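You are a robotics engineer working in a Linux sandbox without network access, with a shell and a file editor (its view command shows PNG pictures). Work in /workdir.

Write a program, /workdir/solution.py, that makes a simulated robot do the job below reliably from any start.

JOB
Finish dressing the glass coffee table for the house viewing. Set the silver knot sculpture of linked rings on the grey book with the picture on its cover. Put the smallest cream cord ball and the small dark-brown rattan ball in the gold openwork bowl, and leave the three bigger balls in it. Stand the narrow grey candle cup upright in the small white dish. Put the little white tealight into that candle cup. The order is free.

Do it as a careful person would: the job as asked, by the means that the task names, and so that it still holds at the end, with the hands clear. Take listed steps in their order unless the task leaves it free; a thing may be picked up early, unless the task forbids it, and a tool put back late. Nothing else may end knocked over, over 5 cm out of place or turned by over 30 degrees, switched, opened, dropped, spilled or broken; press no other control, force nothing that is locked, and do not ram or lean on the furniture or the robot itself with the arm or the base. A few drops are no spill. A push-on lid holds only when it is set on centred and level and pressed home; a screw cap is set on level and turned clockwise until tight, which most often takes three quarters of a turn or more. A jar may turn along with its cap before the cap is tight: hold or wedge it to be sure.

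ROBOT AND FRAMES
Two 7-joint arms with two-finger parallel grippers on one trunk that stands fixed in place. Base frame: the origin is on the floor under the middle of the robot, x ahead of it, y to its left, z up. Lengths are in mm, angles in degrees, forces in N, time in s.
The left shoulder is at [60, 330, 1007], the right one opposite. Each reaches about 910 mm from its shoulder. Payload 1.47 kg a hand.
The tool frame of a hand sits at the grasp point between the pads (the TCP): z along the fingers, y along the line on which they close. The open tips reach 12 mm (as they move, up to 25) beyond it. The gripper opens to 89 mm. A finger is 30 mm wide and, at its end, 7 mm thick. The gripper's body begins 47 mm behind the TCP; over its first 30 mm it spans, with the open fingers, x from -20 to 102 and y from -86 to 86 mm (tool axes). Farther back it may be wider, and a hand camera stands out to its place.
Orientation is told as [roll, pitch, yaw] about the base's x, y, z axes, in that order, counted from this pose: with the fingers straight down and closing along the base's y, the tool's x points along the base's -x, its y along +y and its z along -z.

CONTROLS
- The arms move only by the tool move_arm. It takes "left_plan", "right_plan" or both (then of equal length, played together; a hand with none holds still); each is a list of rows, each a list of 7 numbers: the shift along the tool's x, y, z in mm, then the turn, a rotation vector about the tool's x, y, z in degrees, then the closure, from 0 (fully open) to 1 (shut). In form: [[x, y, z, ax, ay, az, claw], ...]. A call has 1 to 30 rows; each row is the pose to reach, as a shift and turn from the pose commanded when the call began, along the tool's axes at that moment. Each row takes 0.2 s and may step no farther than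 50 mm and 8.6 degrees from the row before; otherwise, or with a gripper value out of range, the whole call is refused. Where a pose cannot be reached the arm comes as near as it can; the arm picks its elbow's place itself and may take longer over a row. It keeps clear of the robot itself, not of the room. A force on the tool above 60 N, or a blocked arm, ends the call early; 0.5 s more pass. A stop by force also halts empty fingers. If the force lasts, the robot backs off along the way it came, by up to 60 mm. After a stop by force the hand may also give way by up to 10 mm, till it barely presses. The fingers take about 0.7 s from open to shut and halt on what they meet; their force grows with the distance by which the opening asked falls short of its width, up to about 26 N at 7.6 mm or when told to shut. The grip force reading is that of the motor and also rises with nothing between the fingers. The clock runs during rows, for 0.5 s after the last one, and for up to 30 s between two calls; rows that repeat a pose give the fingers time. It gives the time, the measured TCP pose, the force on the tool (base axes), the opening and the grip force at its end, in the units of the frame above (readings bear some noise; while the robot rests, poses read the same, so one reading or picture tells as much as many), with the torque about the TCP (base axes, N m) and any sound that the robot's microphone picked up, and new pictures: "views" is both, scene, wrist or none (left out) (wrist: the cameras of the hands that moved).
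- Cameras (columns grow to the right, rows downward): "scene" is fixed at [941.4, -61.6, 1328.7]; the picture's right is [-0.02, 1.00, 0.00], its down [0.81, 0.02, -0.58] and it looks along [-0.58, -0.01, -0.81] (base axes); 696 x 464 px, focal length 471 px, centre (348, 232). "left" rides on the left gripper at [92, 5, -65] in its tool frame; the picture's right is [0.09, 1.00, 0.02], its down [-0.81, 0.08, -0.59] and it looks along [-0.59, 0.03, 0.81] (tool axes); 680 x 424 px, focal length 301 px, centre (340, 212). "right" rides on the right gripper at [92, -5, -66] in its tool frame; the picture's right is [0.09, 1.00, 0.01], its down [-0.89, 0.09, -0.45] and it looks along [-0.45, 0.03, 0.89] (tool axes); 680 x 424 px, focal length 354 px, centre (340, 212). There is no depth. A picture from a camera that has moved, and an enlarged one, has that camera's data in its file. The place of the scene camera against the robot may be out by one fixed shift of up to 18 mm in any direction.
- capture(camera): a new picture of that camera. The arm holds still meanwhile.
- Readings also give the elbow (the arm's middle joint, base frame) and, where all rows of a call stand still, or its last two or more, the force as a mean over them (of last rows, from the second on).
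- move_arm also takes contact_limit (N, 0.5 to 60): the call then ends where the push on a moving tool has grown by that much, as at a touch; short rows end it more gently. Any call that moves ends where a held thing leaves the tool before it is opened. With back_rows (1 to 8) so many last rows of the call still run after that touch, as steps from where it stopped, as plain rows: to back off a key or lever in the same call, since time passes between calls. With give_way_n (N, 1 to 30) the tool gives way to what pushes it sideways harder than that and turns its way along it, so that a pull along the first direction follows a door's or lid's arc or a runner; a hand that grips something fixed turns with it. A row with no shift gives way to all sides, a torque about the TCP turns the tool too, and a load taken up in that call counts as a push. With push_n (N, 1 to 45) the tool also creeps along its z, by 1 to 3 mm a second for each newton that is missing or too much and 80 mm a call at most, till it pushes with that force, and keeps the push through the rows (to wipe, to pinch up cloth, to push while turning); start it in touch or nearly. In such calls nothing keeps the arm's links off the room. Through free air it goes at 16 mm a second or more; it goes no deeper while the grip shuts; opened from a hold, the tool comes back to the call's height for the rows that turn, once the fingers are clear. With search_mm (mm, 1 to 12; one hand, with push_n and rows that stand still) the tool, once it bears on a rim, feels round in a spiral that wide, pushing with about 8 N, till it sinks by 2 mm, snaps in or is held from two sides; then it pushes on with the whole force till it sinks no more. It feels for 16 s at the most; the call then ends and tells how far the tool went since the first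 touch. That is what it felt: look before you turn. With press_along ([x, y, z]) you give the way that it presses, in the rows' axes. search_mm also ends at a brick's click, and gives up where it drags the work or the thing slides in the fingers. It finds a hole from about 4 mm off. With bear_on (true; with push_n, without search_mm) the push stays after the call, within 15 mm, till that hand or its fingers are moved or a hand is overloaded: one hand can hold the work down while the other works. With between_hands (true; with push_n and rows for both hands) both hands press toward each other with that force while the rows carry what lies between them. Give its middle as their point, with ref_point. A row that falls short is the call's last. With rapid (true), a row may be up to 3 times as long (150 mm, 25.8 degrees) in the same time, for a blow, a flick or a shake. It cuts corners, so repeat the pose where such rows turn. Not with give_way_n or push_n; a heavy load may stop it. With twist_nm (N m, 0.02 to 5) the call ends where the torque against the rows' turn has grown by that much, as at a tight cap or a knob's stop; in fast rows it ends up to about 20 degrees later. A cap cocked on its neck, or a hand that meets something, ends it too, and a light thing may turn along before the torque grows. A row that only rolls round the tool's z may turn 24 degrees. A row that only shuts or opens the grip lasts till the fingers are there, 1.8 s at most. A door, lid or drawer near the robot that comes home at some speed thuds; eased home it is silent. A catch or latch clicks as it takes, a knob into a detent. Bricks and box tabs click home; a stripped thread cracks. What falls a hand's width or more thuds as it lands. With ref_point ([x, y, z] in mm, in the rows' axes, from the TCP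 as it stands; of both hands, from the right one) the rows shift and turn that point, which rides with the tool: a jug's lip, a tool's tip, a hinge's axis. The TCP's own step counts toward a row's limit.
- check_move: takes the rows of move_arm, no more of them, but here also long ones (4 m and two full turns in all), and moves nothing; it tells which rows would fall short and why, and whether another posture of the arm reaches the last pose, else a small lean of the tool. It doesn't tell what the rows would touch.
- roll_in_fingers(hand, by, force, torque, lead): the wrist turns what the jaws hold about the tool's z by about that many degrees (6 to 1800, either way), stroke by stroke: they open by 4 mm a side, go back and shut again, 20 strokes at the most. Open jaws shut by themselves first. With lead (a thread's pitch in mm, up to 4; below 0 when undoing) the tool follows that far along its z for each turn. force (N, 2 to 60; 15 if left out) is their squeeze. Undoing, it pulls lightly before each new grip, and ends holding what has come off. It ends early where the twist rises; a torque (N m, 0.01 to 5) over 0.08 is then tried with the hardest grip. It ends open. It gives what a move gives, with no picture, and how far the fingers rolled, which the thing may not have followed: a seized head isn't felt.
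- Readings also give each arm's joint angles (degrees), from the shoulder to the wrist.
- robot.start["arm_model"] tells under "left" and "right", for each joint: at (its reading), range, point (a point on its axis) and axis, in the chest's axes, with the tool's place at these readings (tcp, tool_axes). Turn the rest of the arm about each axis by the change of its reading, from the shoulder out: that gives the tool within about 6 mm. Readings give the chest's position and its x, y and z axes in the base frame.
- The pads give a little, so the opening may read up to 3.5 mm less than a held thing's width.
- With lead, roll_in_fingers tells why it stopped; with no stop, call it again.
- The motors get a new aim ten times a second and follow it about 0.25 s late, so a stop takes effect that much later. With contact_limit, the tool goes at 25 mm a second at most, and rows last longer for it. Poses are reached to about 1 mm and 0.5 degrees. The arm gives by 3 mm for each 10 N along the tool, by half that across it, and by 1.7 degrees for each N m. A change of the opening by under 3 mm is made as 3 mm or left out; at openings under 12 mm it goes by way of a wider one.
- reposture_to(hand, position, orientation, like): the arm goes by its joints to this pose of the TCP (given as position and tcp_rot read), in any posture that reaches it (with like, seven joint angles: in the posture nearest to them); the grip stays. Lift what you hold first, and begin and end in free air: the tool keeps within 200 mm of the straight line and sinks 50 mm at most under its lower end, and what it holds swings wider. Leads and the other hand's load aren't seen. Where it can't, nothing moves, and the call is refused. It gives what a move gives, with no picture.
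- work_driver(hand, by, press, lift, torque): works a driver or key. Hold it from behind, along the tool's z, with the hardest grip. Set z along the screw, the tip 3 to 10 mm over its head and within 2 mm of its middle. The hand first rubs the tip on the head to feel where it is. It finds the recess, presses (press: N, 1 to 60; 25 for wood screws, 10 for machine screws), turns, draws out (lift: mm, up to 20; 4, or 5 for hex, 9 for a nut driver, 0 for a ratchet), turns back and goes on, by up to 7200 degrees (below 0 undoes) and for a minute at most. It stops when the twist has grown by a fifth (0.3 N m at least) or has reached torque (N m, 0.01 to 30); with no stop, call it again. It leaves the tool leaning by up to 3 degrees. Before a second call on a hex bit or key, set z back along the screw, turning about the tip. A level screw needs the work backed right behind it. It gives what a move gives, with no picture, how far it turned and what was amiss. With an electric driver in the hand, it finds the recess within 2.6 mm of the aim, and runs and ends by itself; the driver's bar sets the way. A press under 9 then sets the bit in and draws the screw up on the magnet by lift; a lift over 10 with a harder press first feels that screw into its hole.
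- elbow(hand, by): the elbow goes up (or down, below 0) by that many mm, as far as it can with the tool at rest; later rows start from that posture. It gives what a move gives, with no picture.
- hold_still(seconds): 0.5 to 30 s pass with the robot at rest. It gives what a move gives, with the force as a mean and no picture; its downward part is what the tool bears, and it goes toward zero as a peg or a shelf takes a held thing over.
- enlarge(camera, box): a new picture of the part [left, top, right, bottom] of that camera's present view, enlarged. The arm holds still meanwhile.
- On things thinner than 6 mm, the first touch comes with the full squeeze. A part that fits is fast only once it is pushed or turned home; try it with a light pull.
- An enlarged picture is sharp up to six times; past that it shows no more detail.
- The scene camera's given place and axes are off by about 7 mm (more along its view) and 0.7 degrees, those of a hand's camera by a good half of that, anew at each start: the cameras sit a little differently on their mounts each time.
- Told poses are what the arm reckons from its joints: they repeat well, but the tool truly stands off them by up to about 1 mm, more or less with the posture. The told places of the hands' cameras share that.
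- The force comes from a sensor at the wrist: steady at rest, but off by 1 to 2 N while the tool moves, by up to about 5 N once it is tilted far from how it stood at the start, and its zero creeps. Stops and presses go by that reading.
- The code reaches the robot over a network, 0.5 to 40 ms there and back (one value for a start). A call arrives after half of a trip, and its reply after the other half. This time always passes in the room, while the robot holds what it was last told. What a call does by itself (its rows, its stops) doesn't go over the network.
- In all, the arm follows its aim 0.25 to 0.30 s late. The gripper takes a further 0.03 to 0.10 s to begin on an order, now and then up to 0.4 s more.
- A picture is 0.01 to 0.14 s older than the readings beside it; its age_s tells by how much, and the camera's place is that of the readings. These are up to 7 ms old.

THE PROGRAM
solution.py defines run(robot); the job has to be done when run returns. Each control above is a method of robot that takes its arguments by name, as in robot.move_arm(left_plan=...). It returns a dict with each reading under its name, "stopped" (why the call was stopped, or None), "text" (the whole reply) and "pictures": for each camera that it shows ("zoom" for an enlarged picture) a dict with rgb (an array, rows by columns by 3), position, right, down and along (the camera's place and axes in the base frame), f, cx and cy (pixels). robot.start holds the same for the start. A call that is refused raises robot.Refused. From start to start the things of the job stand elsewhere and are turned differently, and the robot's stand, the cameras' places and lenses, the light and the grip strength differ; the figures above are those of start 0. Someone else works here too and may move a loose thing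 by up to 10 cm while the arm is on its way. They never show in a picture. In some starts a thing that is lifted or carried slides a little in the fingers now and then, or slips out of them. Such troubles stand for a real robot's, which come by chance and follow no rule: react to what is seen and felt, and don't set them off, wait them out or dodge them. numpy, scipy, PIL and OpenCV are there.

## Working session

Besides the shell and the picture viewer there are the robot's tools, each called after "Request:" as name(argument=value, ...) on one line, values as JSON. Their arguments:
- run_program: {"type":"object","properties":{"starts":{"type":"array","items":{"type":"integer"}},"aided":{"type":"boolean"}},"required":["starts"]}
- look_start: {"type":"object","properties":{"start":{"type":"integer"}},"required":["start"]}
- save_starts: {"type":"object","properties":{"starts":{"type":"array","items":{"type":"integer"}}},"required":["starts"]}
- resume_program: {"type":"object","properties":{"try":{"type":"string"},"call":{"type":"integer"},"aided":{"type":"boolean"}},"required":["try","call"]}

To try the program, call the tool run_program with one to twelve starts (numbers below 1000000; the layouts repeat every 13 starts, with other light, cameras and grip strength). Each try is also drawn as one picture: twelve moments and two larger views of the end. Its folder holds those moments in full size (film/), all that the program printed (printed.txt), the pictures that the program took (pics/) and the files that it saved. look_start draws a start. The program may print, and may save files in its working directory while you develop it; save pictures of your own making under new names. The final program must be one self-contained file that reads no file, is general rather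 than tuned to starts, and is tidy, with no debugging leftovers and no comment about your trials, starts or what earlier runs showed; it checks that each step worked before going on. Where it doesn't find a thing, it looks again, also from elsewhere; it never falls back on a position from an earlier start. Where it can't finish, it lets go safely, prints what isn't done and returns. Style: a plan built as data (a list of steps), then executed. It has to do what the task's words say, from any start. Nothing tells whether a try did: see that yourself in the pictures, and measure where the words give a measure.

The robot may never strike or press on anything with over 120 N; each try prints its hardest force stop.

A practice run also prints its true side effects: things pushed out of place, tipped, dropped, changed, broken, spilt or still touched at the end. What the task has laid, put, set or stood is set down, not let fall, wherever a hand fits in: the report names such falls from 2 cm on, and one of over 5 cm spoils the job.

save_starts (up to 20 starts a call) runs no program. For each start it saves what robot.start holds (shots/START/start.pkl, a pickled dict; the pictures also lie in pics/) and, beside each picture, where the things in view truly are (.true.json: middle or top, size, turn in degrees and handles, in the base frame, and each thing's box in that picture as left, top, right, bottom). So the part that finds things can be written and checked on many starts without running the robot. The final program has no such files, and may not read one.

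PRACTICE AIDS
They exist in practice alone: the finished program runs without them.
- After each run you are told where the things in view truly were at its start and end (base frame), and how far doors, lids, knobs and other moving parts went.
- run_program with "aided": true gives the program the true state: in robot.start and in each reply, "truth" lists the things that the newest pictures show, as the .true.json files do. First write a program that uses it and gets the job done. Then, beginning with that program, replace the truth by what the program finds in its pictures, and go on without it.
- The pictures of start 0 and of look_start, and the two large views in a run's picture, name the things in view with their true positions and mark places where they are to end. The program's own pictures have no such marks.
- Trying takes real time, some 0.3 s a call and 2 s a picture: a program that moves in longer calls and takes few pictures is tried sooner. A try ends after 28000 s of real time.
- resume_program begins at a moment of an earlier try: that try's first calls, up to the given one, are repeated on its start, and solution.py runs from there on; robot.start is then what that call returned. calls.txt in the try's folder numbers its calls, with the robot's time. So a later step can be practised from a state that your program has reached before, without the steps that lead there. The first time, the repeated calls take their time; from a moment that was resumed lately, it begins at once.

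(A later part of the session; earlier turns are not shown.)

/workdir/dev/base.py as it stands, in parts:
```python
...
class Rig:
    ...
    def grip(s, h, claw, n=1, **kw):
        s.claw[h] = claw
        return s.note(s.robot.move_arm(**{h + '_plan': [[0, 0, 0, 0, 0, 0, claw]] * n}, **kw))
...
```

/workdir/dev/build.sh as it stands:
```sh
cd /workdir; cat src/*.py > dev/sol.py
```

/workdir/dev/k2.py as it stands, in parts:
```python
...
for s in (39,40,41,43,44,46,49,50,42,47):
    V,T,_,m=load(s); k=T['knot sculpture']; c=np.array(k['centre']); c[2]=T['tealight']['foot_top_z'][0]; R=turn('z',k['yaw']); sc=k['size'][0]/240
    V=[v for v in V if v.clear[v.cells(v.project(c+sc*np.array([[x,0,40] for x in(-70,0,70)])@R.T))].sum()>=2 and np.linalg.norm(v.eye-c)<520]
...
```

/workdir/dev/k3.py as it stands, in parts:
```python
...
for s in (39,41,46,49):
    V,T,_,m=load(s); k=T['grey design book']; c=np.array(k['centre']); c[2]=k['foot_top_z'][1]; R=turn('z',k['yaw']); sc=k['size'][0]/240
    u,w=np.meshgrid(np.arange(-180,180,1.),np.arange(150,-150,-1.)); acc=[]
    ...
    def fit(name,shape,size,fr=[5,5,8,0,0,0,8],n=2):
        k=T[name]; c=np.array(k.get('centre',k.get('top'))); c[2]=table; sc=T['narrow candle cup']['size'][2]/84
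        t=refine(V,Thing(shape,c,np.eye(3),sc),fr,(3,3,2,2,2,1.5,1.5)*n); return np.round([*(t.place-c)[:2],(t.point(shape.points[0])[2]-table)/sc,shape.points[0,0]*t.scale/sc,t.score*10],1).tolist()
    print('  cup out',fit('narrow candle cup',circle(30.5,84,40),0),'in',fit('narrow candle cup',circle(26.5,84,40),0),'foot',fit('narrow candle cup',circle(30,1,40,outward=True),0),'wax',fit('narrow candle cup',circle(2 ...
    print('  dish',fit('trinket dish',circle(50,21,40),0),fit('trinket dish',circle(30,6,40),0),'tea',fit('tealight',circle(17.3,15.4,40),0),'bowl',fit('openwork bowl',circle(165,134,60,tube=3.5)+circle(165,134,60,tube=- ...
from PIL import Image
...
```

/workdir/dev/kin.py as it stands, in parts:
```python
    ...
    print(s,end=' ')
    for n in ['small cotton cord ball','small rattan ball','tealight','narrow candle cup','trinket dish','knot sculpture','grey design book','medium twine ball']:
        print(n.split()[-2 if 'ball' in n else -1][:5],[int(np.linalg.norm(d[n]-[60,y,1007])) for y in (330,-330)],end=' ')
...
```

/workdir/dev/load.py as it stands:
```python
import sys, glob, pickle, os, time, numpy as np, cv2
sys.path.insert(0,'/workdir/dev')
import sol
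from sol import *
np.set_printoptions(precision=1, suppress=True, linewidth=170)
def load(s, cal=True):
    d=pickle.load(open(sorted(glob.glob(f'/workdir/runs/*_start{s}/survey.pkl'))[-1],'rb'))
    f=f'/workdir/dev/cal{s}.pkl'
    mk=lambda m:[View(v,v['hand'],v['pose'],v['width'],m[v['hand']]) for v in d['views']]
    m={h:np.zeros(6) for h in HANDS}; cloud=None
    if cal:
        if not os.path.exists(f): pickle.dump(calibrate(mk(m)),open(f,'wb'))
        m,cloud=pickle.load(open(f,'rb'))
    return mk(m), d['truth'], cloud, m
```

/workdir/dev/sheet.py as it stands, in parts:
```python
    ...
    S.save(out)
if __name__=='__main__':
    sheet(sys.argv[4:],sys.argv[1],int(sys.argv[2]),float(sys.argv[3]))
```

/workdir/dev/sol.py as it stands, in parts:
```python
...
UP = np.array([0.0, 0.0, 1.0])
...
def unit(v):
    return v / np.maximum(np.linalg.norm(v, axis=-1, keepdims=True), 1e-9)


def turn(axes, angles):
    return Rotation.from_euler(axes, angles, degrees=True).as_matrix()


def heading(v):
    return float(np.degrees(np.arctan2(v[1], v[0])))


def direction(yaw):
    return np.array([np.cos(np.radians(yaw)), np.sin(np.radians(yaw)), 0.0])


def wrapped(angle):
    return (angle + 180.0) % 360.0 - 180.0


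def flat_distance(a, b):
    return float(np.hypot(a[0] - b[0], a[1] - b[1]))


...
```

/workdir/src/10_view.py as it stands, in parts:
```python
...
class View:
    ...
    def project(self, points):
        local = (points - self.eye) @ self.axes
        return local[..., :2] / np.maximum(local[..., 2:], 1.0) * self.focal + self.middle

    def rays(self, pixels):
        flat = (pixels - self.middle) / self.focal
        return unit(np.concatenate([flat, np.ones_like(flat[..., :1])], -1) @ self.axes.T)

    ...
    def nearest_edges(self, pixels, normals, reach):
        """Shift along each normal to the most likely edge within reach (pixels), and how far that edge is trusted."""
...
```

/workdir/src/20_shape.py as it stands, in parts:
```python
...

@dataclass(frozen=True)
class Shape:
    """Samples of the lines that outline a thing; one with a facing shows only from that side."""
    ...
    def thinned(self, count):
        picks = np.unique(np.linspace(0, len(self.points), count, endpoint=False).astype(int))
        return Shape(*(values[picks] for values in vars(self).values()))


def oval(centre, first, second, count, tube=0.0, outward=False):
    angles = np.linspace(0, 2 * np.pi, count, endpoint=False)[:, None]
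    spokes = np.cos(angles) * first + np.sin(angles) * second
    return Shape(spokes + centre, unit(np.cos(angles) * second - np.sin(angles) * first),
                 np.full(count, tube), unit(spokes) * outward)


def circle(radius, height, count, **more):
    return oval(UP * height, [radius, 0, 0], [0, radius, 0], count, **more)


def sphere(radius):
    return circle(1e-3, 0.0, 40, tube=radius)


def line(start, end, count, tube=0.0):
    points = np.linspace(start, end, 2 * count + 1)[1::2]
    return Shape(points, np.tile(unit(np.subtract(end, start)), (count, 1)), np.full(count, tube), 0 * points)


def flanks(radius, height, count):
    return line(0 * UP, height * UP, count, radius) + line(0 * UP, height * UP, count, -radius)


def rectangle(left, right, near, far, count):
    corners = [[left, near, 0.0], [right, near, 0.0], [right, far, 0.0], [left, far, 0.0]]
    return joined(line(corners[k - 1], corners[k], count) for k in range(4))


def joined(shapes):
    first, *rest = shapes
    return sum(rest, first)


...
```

View /workdir/dev/a.png

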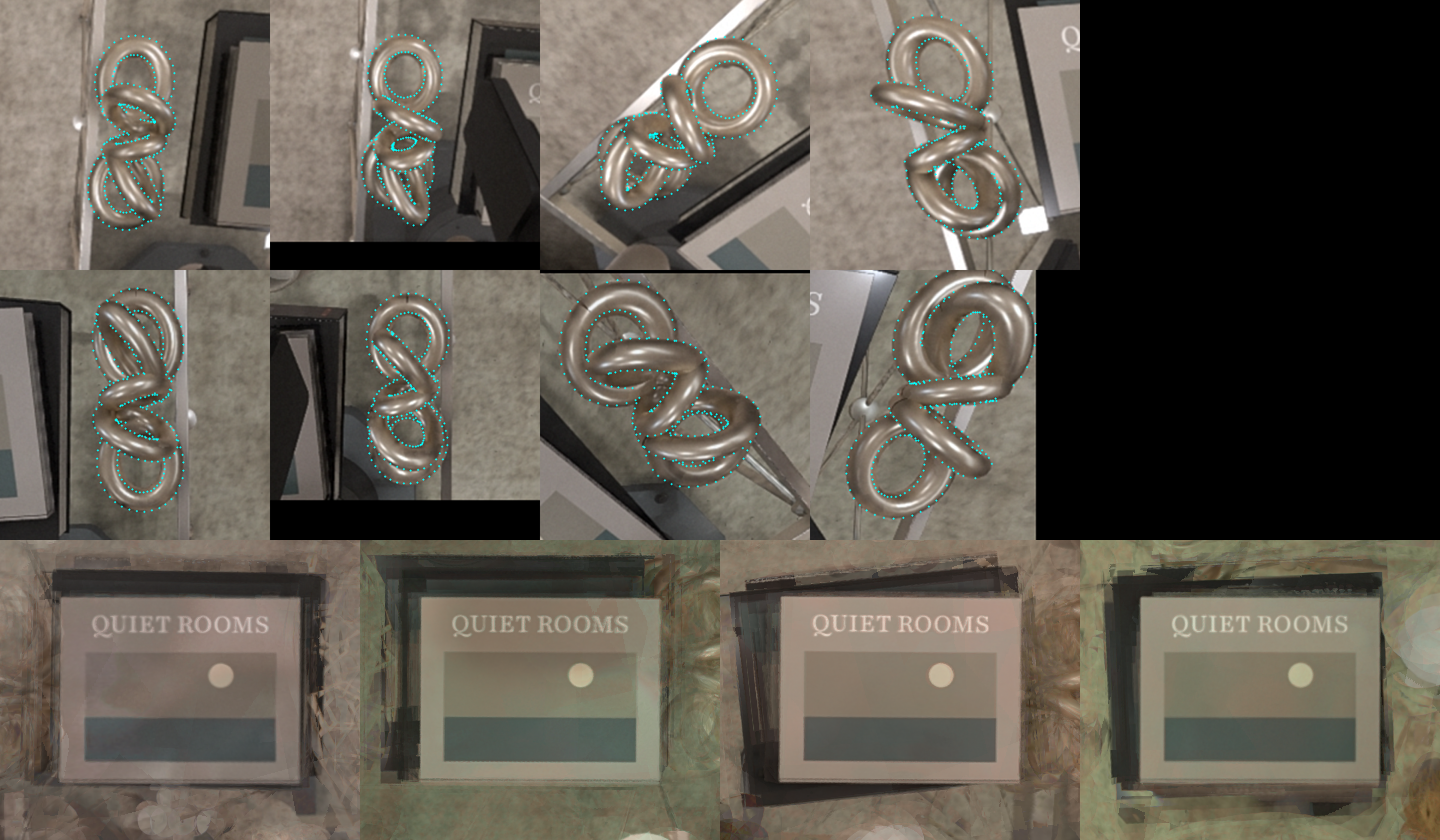

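```bash
cd /workdir; python3 - <<'EOF'
s=open('src/20_shape.py').read()
i=s.index('@dataclass(frozen=True)\nclass Thing')
s=s[:i]+'''def tube_oval(centre, first, second, count, tube):
    return oval(centre, first, second, count, tube) + oval(centre, first, second, count, -tube)


KNOT_TUBE = 10.2
KNOT_RINGS = np.array([  # centre and two half axes of each ring
    [[-61.8, 0.1, 11.4], [40.1, 2.3, -0.6], [-1.0, 34.4, 1.9]],
    [[-23.1, -0.9, 42.7], [13.5, 28.8, -1.5], [-10.0, 1.7, 30.6]],
    [[11.2, -0.8, 38.3], [-8.0, 23.9, 0.1], [4.1, -0.2, 24.4]],
    [[46.0, -0.9, 41.9], [32.6, 19.0, 15.0], [3.0, -11.3, 24.8]],
    [[61.6, -0.7, 10.9], [40.6, -0.5, 2.0], [0.3, 34.4, 1.8]]])


def knot_shape():
    """The outlines of the rings, without the stretches that lie under other rings."""
    shape = joined(tube_oval(*ring, 26, KNOT_TUBE) for ring in KNOT_RINGS)
    flank = shape.points + shape.radii[:, None] * unit(np.cross(shape.tangents, -UP))
    apart = shape.points[None] - flank[:, None]
    covered = ((np.hypot(apart[..., 0], apart[..., 1]) < KNOT_TUBE - 2) & (apart[..., 2] > 0)).any(1)
    return Shape(*(values[~covered] for values in vars(shape).values()))


@dataclass(frozen=True, eq=False)
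class Kind:
    """What one sort of thing looks like at its usual size, and how it is searched for."""
    name: str
    shape: Shape
    half: tuple          # half its length and width
    bottom: float
    top: float
    step: float          # mesh of the search grid
    enough: float        # the support from which it counts as found
    yaws: tuple = (0.0,)
    boxy: bool = False


BOOK = Kind("grey book", rectangle(-120, 120, -93, 93, 12) + rectangle(-96, 96, -71, 38, 9)
            + line([-96, -27, 0.0], [96, -27, 0.0], 14), (120, 93), -22, 0, 8, 0.5, tuple(range(0, 360, 6)), True)
UNDER_BOOK = Kind("black book", rectangle(-145, 145, -115.5, 115.5, 16),
                  (145, 115.5), -36, 0, 5, 0.3, tuple(range(0, 180, 3)), True)
BOWL = Kind("bowl", tube_oval(134 * UP, [166, 0, 0], [0, 166, 0], 60, 3.5), (171, 171), 0, 138, 8, 0.25)
DISH = Kind("dish", circle(49.5, 22, 48), (50, 50), 0, 22, 5, 0.5)
CUP = Kind("candle cup", circle(31, 84, 28) + circle(27, 84, 28) + circle(29.3, 5, 20, outward=True) + flanks(30.3, 84, 7),
           (31, 31), 0, 84, 5, 0.42)
TEALIGHT = Kind("tealight", circle(17, 14.5, 32), (17.3, 17.3), 0, 15.4, 3.5, 0.5)
KNOT = Kind("knot", knot_shape(), (112, 46), 0, 84, 8, 0.27, tuple(range(0, 360, 10)), True)
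BALL = Kind("small ball", sphere(31.5), (32, 32), -31, 32, 5, 0.4)
BIG_BALL = Kind("big ball", sphere(42), (42.5, 42.5), -42, 42.5, 5, 0.25)
DISH_FLOOR = 7.5


@dataclass(frozen=True, eq=False)
class Thing:
    """A thing of some kind at a pose and size, with how well the pictures bear that out."""
    kind: Kind
    place: np.ndarray
    axes: np.ndarray = field(default_factory=lambda: np.eye(3))
    scale: np.ndarray = field(default_factory=lambda: np.ones(3))
    score: float = 0.0

    def point(self, local):
        return self.place + (self.scale * local) @ self.axes.T

    def outline(self, view):
        shape = self.kind.shape
        return view.outline(self.point(shape.points), shape.tangents @ self.axes.T, shape.radii * self.scale[1])

    def faces(self, view):
        shape = self.kind.shape
        return ((view.eye - self.point(shape.points)) * (shape.facing @ self.axes.T)).sum(1) >= 0

    def varied(self, change):
        """Shifted by change[:3], turned by change[3:6], grown by change[6] percent and stretched by change[7:]."""
        return replace(self, place=self.place + change[:3], scale=self.scale * (1 + (change[6] + change[7:]) / 100),
                       axes=Rotation.from_rotvec(change[3:6], degrees=True).as_matrix() @ self.axes)

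    def gap(self, points):
        """Level distance of points from the thing's footprint; below 0 inside it."""
        local = np.abs((points - self.middle) @ turn("z", self.yaw))[..., :2]
        if not self.kind.boxy:
            return np.linalg.norm(local, axis=-1) - self.radius
        beyond = local - self.scale[:2] * self.kind.half
        return np.linalg.norm(np.maximum(beyond, 0), axis=-1) + np.minimum(beyond.max(-1), 0)

    @property
    def middle(self):
        return self.point(UP * (self.kind.bottom + self.kind.top) / 2)

    @property
    def radius(self):
        return float(self.kind.half[0] * self.scale[0])

    @property
    def top(self):
        return float(self.place[2] + self.kind.top * self.scale[2])

    @property
    def bottom(self):
        return float(self.place[2] + self.kind.bottom * self.scale[2])

    @property
    def yaw(self):
        return heading(self.axes[:, 0])

    @property
    def tilt(self):
        return float(np.degrees(np.arccos(np.clip(self.axes[2, 2], -1, 1))))
'''
open('src/20_shape.py','w').write(s)
s=open('src/10_view.py').read()
s=s.replace('''    def rays(self, pixels):''','''    def pixels_per_mm(self, place):
        return self.focal / max(np.linalg.norm(place - self.eye), 60.0)

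    def rays(self, pixels):''')
open('src/10_view.py','w').write(s)
EOF
cat > src/30_find.py <<'EOF'


# ---------------------------------------------------------------- finding things

def support(views, thing, places, slack, samples=1000):
    """How well edges follow the thing's outline to within the slack, were it at each of the places (1 at best)."""
    shape = thing.kind.shape.thinned(samples)
    offsets, tangents, facing = (v @ thing.axes.T for v in (thing.scale * shape.points, shape.tangents, shape.facing))
    extent = np.linalg.norm(offsets, axis=1).max() + np.abs(shape.radii).max()
    total, count = np.zeros(len(places)), np.zeros(len(places))
    for view in views:
        depth = np.maximum((places - view.eye) @ view.axes[:, 2], 1.0)[:, None]
        rows = np.flatnonzero((np.abs(view.project(places) - view.middle) < view.middle + extent * view.focal / depth).all(1))
        if not len(rows):
            continue
        wanted = slack * view.pixels_per_mm(places[rows].mean(0))
        edges = view.edges(min((1, 2, 3, 5, 8), key=lambda blur: abs(blur - wanted)))
        for part in np.array_split(rows, len(rows) * len(offsets) // 20000 + 1):
            pixels, normals = view.outline(places[part, None] + offsets, tangents, shape.radii * thing.scale[1])
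            cells = view.cells(pixels)
            seen = view.clear[cells] & ((view.eye - places[part]) @ facing.T >= (offsets * facing).sum(1))
            edge, nx, ny = edges[cells], normals[..., 0], normals[..., 1]
            total[part] += ((edge[..., 0] * (nx * nx - ny * ny) + edge[..., 1] * (2 * nx * ny)) * seen).sum(1)
            count[part] += seen.sum(1)
    return total / np.maximum(count, len(offsets) * (0.35 + 0.15 * len(views)))


def freedom(level=10.0, height=5.0, tilt=0.0, yaw=0.0, size=0.0, stretch=0.0):
    """How far a fit may change a thing, in the order of Thing.varied."""
    return np.array([level, level, height, tilt, tilt, yaw, size, stretch, stretch, stretch])


def refine(views, thing, limits, reach=5.0):
    """Pull the thing's outline onto the nearest edges."""
    free = np.flatnonzero(limits)
    stiffness = np.diag(1.0 / limits[free] ** 2)
    change = np.zeros(len(limits))
    views = [view for view in views if view.clear[view.cells(thing.outline(view)[0])].any()]
    for within in np.geomspace(reach, 1.5, 7):
        now = thing.varied(change)
        nudged = [thing.varied(change + 0.2 * np.eye(len(limits))[k]) for k in free]
        curvature, pull = stiffness.copy(), -stiffness @ change[free]
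        for view in views:
            pixels, normals = now.outline(view)
            shift, trust = view.nearest_edges(pixels, normals, max(1.5, within * view.pixels_per_mm(now.place)))
            slopes = np.column_stack([((other.outline(view)[0] - pixels) * normals).sum(1) / 0.2 for other in nudged])
            weighted = slopes * (0.5 * trust * now.faces(view))[:, None]
            curvature += weighted.T @ slopes
            pull += weighted.T @ shift
        change[free] += np.linalg.solve(curvature, pull)
    return thing.varied(change)


def scored(views, thing):
    return replace(thing, score=float(support(views, thing, thing.place[None], 1.0)[0]))


def grid(centre, reach, step, heights=(0.0,)):
    reach = np.broadcast_to(reach, 2)
    xs, ys = (step * np.arange(-(r // step), r // step + 1) for r in reach)
    return np.stack(np.meshgrid(xs, ys, heights), -1).reshape(-1, 3) + centre


def search(views, like, places, limits, attitudes=None, tries=5):
    """The best fits, best first, of a thing like this one at any of the places."""
    kind = like.kind
    if attitudes is None:
        attitudes = [turn("z", yaw) for yaw in kind.yaws]
    if not len(places):
        return []
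    posed = [replace(like, axes=axes) for axes in attitudes]
    rough = np.array([support(views, thing, places, 0.55 * kind.step, 16) for thing in posed])
    promising = rough >= np.sort(rough, axis=None)[-min(rough.size, 300 + rough.size // 30)]
    scores = np.full(rough.shape, -1.0)
    for thing, row, picks in zip(posed, scores, promising):
        if picks.any():
            row[picks] = support(views, thing, places[picks], 0.45 * kind.step, 90)
    fits = []
    while len(fits) < tries and scores.max() > 0:
        attitude, index = np.unravel_index(scores.argmax(), scores.shape)
        fits.append(scored(views, refine(views, replace(posed[attitude], place=places[index]), limits, kind.step)))
        alike = [np.trace(axes.T @ attitudes[attitude]) > 2.8 for axes in attitudes]
        scores[np.ix_(alike, np.linalg.norm(places - places[index], axis=1) < 2.6 * kind.step)] = -1.0
    return sorted(fits, key=lambda fit: -fit.score)


def distinct(fits, spacing):
    """The well supported fits that are not the same thing over again."""
    kept = []
    for fit in fits:
        if fit.score >= fit.kind.enough and all(np.linalg.norm(fit.place - other.place) > spacing for other in kept):
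            kept.append(fit)
    return kept


def outside(places, things, margin=0.0):
    for thing in things:
        places = places[thing.gap(places) > margin]
    return places


def find_book(views, cloud):
    """The lettering on the cover is the densest level patch of features at a coffee table's height."""
    cloud = cloud[cloud[:, 2] > 300]
    for _ in range(3):
        if len(cloud) < 5:
            break
        near = (np.abs(cloud[:, None] - cloud[None]) < [100, 100, 3]).all(2)
        patch = near[near.sum(1).argmax()]
        centre = np.median(cloud[patch], axis=0)
        fits = search(views, Thing(BOOK, centre), grid(centre, 120, BOOK.step), freedom(yaw=8, size=6, stretch=3))
        if distinct(fits, 0):
            return fits[0]
        cloud = cloud[~patch]
    return None
EOF
sh dev/build.sh; cd dev; cat > t3.py <<'EOF'
from load import *
def err(f,t):
    return '%s %.2f'%(np.round(f.place[:2]-np.array(t.get('centre',t.get('top')))[:2],1).tolist(),f.score)
def run(s):
    o=[]; t0=time.time(); V,T,cloud,m=load(s); tz=T['tealight']['foot_top_z'][0]
    b=find_book(V,cloud); o.append('book '+err(b,T['grey design book']))
    c=b.place-UP*22*b.scale[0]; u=search(V,Thing(UNDER_BOOK,c,scale=np.full(3,b.scale[:2].mean())),grid(c,45,5),freedom(yaw=5,size=1,height=1))[0]
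    if 'black photo book' in T: o.append('under '+err(u,T['black photo book']))
    table=b.place[2]-58*b.scale[:2].mean(); o.append('table %.1f'%(table-tz)); known=[u]
    for kind,name in ((BOWL,'openwork bowl'),(DISH,'trinket dish'),(CUP,'narrow candle cup'),(KNOT,'knot sculpture'),(TEALIGHT,'tealight'),(BALL,'small rattan ball')):
        t1=time.time(); c=np.array([500,0,table-kind.bottom]); P=outside(grid(c,(330,620),kind.step),[u],10)
        f=search(V,Thing(kind,c),P,freedom(yaw=8*(kind is KNOT),size=5),tries=8)
        k=[]
        for x in f:
            if all(np.linalg.norm(x.place-y.place)>10 or abs(wrapped(x.yaw-y.yaw))>10 for y in k): k.append(x)
        if kind is BALL:
            k[:2]=sorted(k[:2],key=lambda x:flat_distance(x.place,T[name]['centre'])); o.append('cream '+err(k.pop(1),T['small cotton cord ball']))
        o.append('%s %s/%.2f z%.1f'%(kind.name[-4:],err(k[0],T[name]),k[1].score if len(k)>1 else 0,k[0].bottom-tz))
        if kind is BOWL:
            c=k[0].place+UP*73; f=distinct(search(V,Thing(BIG_BALL,c),grid(c,100,5,(0,8)),freedom(size=5),tries=8),60); o.append('big '+str([(round(x.score,2),int(x.place[2]-tz)) for x in f]))
    return '%d %.0fs '%(s,time.time()-t0)+' | '.join(o)
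if __name__=='__main__':
    from multiprocessing import Pool
    for r in Pool(2).map(run,range(39,52)): print(r.replace(', ',','))
EOF
export OMP_NUM_THREADS=1 OPENBLAS_NUM_THREADS=1; time python3 t3.py
```

```text
39 16s book [-0.3,0.4] 0.82 | under [0.3,0.5] 0.71 | table -0.1 | bowl [-5.3,6.4] 0.49/0.34 z1.2 | big [(0.58,77),(0.56,76),(0.29,74)] | dish [0.1,0.4] 0.88/0.45 z0.5 |  cup [-0.8,-0.6] 0.74/0.34 z-0.1 | knot [-1.9,0.5] 0.45/0.23 z-0.7 | ight [-0.7,0.3] 0.80/0.37 z-0.5 | cream [0.6,-1.1] 0.69 | ball [0.7,-0.4] 0.76/0.47 z-0.3
40 15s book [-0.0,0.9] 0.84 | under [0.1,1.3] 0.79 | table 0.5 | bowl [-1.0,-4.9] 0.60/0.32 z0.7 | big [(0.65,77),(0.51,75),(0.3,74)] | dish [-0.3,0.2] 0.87/0.36 z0.8 |  cup [0.4,0.4] 0.66/0.23 z0.8 | knot [-0.7,-2.0] 0.43/0.22 z-0.5 | ight [-0.8,1.3] 0.83/0.34 z0.5 | cream [-1.0,0.4] 0.46 | ball [0.3,1.5] 0.81/0.46 z-0.6
41 15s book [-0.0,-0.2] 0.82 | under [-0.0,0.7] 0.71 | table -0.7 | bowl [-0.8,0.3] 0.69/0.30 z-1.1 | big [(0.59,73),(0.55,71),(0.32,70)] | dish [-0.9,-0.3] 0.88/0.35 z-0.0 |  cup [-0.6,-0.3] 0.73/0.24 z-0.7 | knot [-1.0,-0.4] 0.42/0.20 z-0.2 | ight [-1.4,-0.3] 0.83/0.34 z-1.0 | cream [-1.1,-0.9] 0.68 | ball [-0.3,0.1] 0.73/0.48 z-2.0
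42 16s book [1.4,0.3] 0.80 | under [0.5,0.2] 0.71 | table -2.4 | bowl [-0.5,-3.9] 0.57/0.32 z-3.7 | big [(0.53,72),(0.48,71),(0.31,70)] | dish [1.4,-0.8] 0.82/0.35 z-1.1 |  cup [2.2,-0.8] 0.66/0.28 z-1.8 | knot [-1.0,1.3] 0.32/0.20 z-2.5 | ight [1.1,0.0] 0.75/0.42 z-1.0 | cream [2.4,-0.8] 0.49 | ball [1.3,-0.1] 0.79/0.48 z-2.9
43 14s book [0.4,-0.6] 0.82 | under [-0.1,-0.3] 0.74 | table 0.1 | bowl [0.4,-2.6] 0.65/0.30 z1.0 | big [(0.51,73),(0.48,72),(0.34,75)] | dish [0.8,-0.6] 0.89/0.46 z0.5 |  cup [0.2,0.1] 0.71/0.28 z1.0 | knot [-0.9,0.6] 0.43/0.23 z0.7 | ight [0.8,-0.3] 0.86/0.30 z0.3 | cream [0.6,0.2] 0.56 | ball [-0.3,-0.3] 0.71/0.41 z-0.2
44 15s book [-1.1,-0.8] 0.81 | under [-0.9,-0.7] 0.72 | table -0.1 | bowl [-0.5,-3.6] 0.64/0.29 z1.1 | big [(0.53,73),(0.4,74),(0.3,83)] | dish [-0.1,-0.4] 0.84/0.36 z0.9 |  cup [-0.6,0.0] 0.72/0.21 z0.1 | knot [-0.7,0.0] 0.45/0.20 z0.1 | ight [-1.0,-0.4] 0.81/0.34 z-0.6 | cream [-0.0,-0.2] 0.55 | ball [-0.6,-0.6] 0.83/0.46 z-0.5
45 15s book [-0.4,0.1] 0.81 | under [-0.4,0.3] 0.75 | table -1.0 | bowl [0.6,-0.8] 0.68/0.31 z0.7 | big [(0.58,74),(0.55,72),(0.38,72)] | dish [0.3,-0.6] 0.86/0.39 z0.0 |  cup [0.2,1.4] 0.69/0.42 z0.2 | knot [0.6,0.9] 0.38/0.20 z-0.1 | ight [-0.1,0.2] 0.78/0.29 z-1.1 | cream [-0.3,1.0] 0.57 | ball [0.3,-1.0] 0.79/0.46 z-0.6
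46 15s book [0.0,0.2] 0.84 | under [0.9,0.3] 0.78 | table -0.6 | bowl [2.4,1.6] 0.52/0.29 z0.6 | big [(0.55,72),(0.31,72)] | dish [0.1,0.2] 0.85/0.39 z-0.2 |  cup [0.7,-0.3] 0.69/0.22 z-0.0 | knot [1.0,-0.5] 0.45/0.21 z-0.1 | ight [1.3,-0.5] 0.86/0.29 z-0.3 | cream [1.5,0.5] 0.57 | ball [0.1,0.7] 0.75/0.48 z-1.5
47 15s book [0.2,-0.0] 0.84 | under [-0.2,0.5] 0.73 | table 0.6 | bowl [3.7,1.7] 0.55/0.34 z1.6 | big [(0.62,73),(0.53,74)] | dish [0.1,0.2] 0.88/0.40 z1.2 |  cup [-0.3,-0.2] 0.69/0.20 z1.0 | knot [-0.7,-1.9] 0.44/0.22 z0.2 | ight [-0.1,0.0] 0.83/0.36 z0.8 | cream [-0.7,-0.1] 0.58 | ball [0.5,-0.6] 0.74/0.48 z-0.3
48 15s book [0.1,-0.7] 0.81 | under [0.5,-0.6] 0.72 | table -6.0 | bowl [-1.3,-4.8] 0.52/0.29 z-6.2 | big [(0.57,68),(0.51,66),(0.26,65)] | dish [0.6,-0.4] 0.85/0.41 z-4.3 |  cup [1.2,-4.0] 0.62/0.30 z-4.6 | knot [1.1,-3.9] 0.36/0.19 z-4.5 | ight [1.1,-1.8] 0.81/0.32 z-4.7 | cream [0.8,-0.8] 0.54 | ball [-0.3,-1.2] 0.78/0.49 z-5.6
49 15s book [0.4,0.0] 0.84 | under [0.1,-0.2] 0.78 | table -0.5 | bowl [4.4,-0.2] 0.52/0.29 z0.6 | big [(0.49,73),(0.49,75),(0.35,74)] | dish [-0.1,0.5] 0.82/0.46 z0.3 |  cup [-0.5,0.4] 0.75/0.23 z-0.2 | knot [2.7,0.5] 0.37/0.26 z-1.2 | ight [0.1,-0.3] 0.85/0.40 z-0.3 | cream [0.0,-0.1] 0.56 | ball [0.5,-0.2] 0.78/0.52 z-1.0
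50 16s book [0.3,-0.2] 0.83 | under [-0.1,0.3] 0.77 | table 1.2 | bowl [0.1,-1.0] 0.68/0.29 z0.1 | big [(0.65,73),(0.48,75),(0.35,73)] | dish [-0.0,-0.6] 0.88/0.36 z1.2 |  cup [-0.2,0.5] 0.66/0.22 z2.1 | knot [2.0,0.3] 0.42/0.19 z1.2 | ight [-0.3,0.1] 0.86/0.29 z1.4 | cream [-0.6,0.1] 0.60 | ball [-0.2,-0.5] 0.77/0.40 z0.3
51 16s book [-0.3,0.2] 0.81 | under [-0.8,-0.7] 0.78 | table 0.3 | bowl [-1.0,-5.3] 0.58/0.29 z2.7 | big [(0.48,75),(0.38,74),(0.3,74)] | dish [-0.3,0.3] 0.79/0.38 z0.6 |  cup [-0.2,-0.5] 0.67/0.20 z0.2 | knot [-0.6,-0.7] 0.41/0.22 z-0.1 | ight [-0.5,0.3] 0.83/0.41 z0.4 | cream [-0.7,0.5] 0.51 | ball [-0.1,0.2] 0.77/0.49 z0.7
real	1m46.117s
user	3m16.271s
sys	0m1.258s
```

```bash
cd /workdir
python3 - <<'EOF'
s=open('src/30_find.py').read()
s=s.replace('''def find_book(''','''def surface_look(views, ball):
    """How rough a ball's face is all over and in all directions, and how brown it is."""
    looks = []
    for view in views:
        rim, _ = ball.outline(view)
        patch = rim.mean(0) + (rim - rim.mean(0)) * np.array([0.3, 0.55, 0.75])[:, None, None]
        cells = view.cells(patch.reshape(-1, 2))
        seen = view.clear[cells]
        if seen.mean() > 0.5:
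            blur = 0.6 * view.pixels_per_mm(ball.place)
            brightness = cv2.GaussianBlur(view.tones[..., 0], (0, 0), blur)
            grain = np.sqrt(np.abs(cv2.cornerMinEigenVal(brightness, int(8 * blur) + 2))) * blur
            looks.append([np.percentile(grain[cells][seen], 25), np.median(view.tones[cells][seen, 1])])
    return np.median(looks, axis=0) if looks else np.zeros(2)


def find_book(''')
open('src/30_find.py','w').write(s)
s=open('src/20_shape.py').read()
s=s.replace('''def sphere(radius):
    return circle(1e-3, 0.0, 40, tube=radius)''','''def sphere(radius, centre=0 * UP):
    return oval(centre, [1e-3, 0, 0], [0, 1e-3, 0], 40, radius)''')
s=s.replace('''BIG_BALL = Kind("big ball", sphere(42), (42.5, 42.5), -42, 42.5, 5, 0.25)
''','''BIG_RADIUS = 42.3
BIG_CENTRES = np.array([49 * direction(yaw) for yaw in (0, 120, 240)])
BIG_BALLS = Kind("three big balls", joined(sphere(BIG_RADIUS, centre) for centre in BIG_CENTRES),
                 (91, 91), -BIG_RADIUS, BIG_RADIUS, 5, 0.2, tuple(range(0, 120, 6)))
''')
open('src/20_shape.py','w').write(s)
EOF
sh dev/build.sh; cd dev; cat > t4.py <<'EOF'
from load import *
def run(s):
    o=[]; V,T,cloud,m=load(s); tz=T['tealight']['foot_top_z'][0]
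    c=np.array([500,0,tz+31]); f=search(V,Thing(BALL,c),grid(c,(330,620),5),freedom(size=5),tries=7)
    for x in f:
        tag=''.join(k for k,n in (('R','small rattan ball'),('C','small cotton cord ball')) if flat_distance(x.place,T[n]['centre'])<20)
        l=surface_look(V,x); o.append('%s %d,%d,%d'%(tag,x.score*100,l[0]*1000,l[1]*100))
    t=T['openwork bowl']; c=np.array([*t.get('centre',t.get('top'))[:2],tz])
    b=search(V,Thing(BOWL,c),grid(c,40,8),freedom(size=5,tilt=3,level=20))[0]
    o.append('bowl %.2f %s tilt %.1f'%(b.score,(b.point(134*UP)-c).round(0),b.tilt)); c=c+UP*73
    g=search(V,Thing(BIG_BALLS,c),grid(c,25,5),freedom(size=4,yaw=6))[0]
    o.append('trio %.2f %.1f'%(g.score,np.linalg.norm(g.point(BIG_CENTRES)-T['medium twine ball']['centre'],axis=1).min()))
    return '%d '%s+' |'.join(o)
if __name__=='__main__':
    from multiprocessing import Pool
    for r in Pool(2).map(run,range(39,52)): print(r)
EOF
export OMP_NUM_THREADS=1 OPENBLAS_NUM_THREADS=1; time python3 t4.py
```

```text
39 R 76,19,64 |C 69,13,21 | 46,3,23 | 46,7,16 | 37,10,24 | 36,10,24 | 36,1,4 |bowl 0.54 [ -0.   7. 136.] tilt 0.6 |trio 0.47 1.2
40 R 81,22,51 | 46,4,13 |C 45,22,12 | 42,11,19 | 36,2,0 | 33,8,16 | 31,1,0 |bowl 0.53 [  1.   1. 132.] tilt 0.1 |trio 0.45 1.9
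41 R 73,26,59 |C 67,22,16 | 47,10,16 | 37,2,11 | 37,11,25 | 35,10,26 | 34,11,16 |bowl 0.69 [ -0.   0. 133.] tilt 0.2 |trio 0.47 0.7
42 R 78,23,62 | 49,3,22 |C 48,21,21 | 46,8,28 | 40,2,11 | 33,9,28 | 30,2,10 |bowl 0.62 [  0.  -1. 135.] tilt 0.6 |trio 0.44 1.5
43 R 71,27,61 |C 56,26,25 | 40,12,37 | 40,9,31 | 38,2,12 | 37,11,36 | 35,2,26 |bowl 0.68 [  0.   0. 135.] tilt 0.1 |trio 0.44 1.5
44 R 82,14,65 |C 54,15,24 | 46,3,22 | 39,9,34 | 38,7,27 | 33,1,16 | 31,9,34 |bowl 0.67 [ -0.  -1. 136.] tilt 0.3 |trio 0.41 0.6
45 R 78,12,66 |C 56,12,22 | 43,2,22 | 41,9,33 | 35,1,11 | 31,8,34 | 31,9,32 |bowl 0.68 [ -0.  -0. 135.] tilt 0.4 |trio 0.49 2.3
46 R 75,21,67 |C 56,21,25 | 46,2,30 | 37,8,28 | 37,10,39 | 37,1,12 | 32,10,39 |bowl 0.51 [ -1.  -1. 135.] tilt 0.9 |trio 0.24 5.6
47 R 73,20,56 |C 57,22,17 | 48,3,21 | 43,11,26 | 40,10,29 | 36,1,6 | 36,8,23 |bowl 0.65 [ -0.  -0. 134.] tilt 0.4 |trio 0.46 1.0
48 R 77,13,61 |C 52,12,22 | 41,4,16 | 38,2,14 | 32,2,14 | 31,10,29 | 31,7,21 |bowl 0.56 [  0.  -0. 134.] tilt 0.6 |trio 0.42 4.1
49 R 77,19,62 |C 55,18,22 | 52,8,23 | 48,4,21 | 45,9,23 | 37,9,22 | 29,2,4 |bowl 0.47 [  0.   0. 134.] tilt 0.5 |trio 0.43 1.5
50 R 76,20,70 |C 59,17,23 | 40,5,24 | 39,3,8 | 38,9,33 | 37,10,35 | 33,3,8 |bowl 0.68 [  0.  -1. 134.] tilt 0.2 |trio 0.46 2.5
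51 R 76,17,62 |C 50,17,20 | 48,6,13 | 42,9,15 | 38,3,2 | 36,11,16 | 33,9,15 |bowl 0.53 [ -0.  -7. 134.] tilt 0.4 |trio 0.42 3.0
real	0m17.027s
user	0m29.609s
sys	0m1.350s
```

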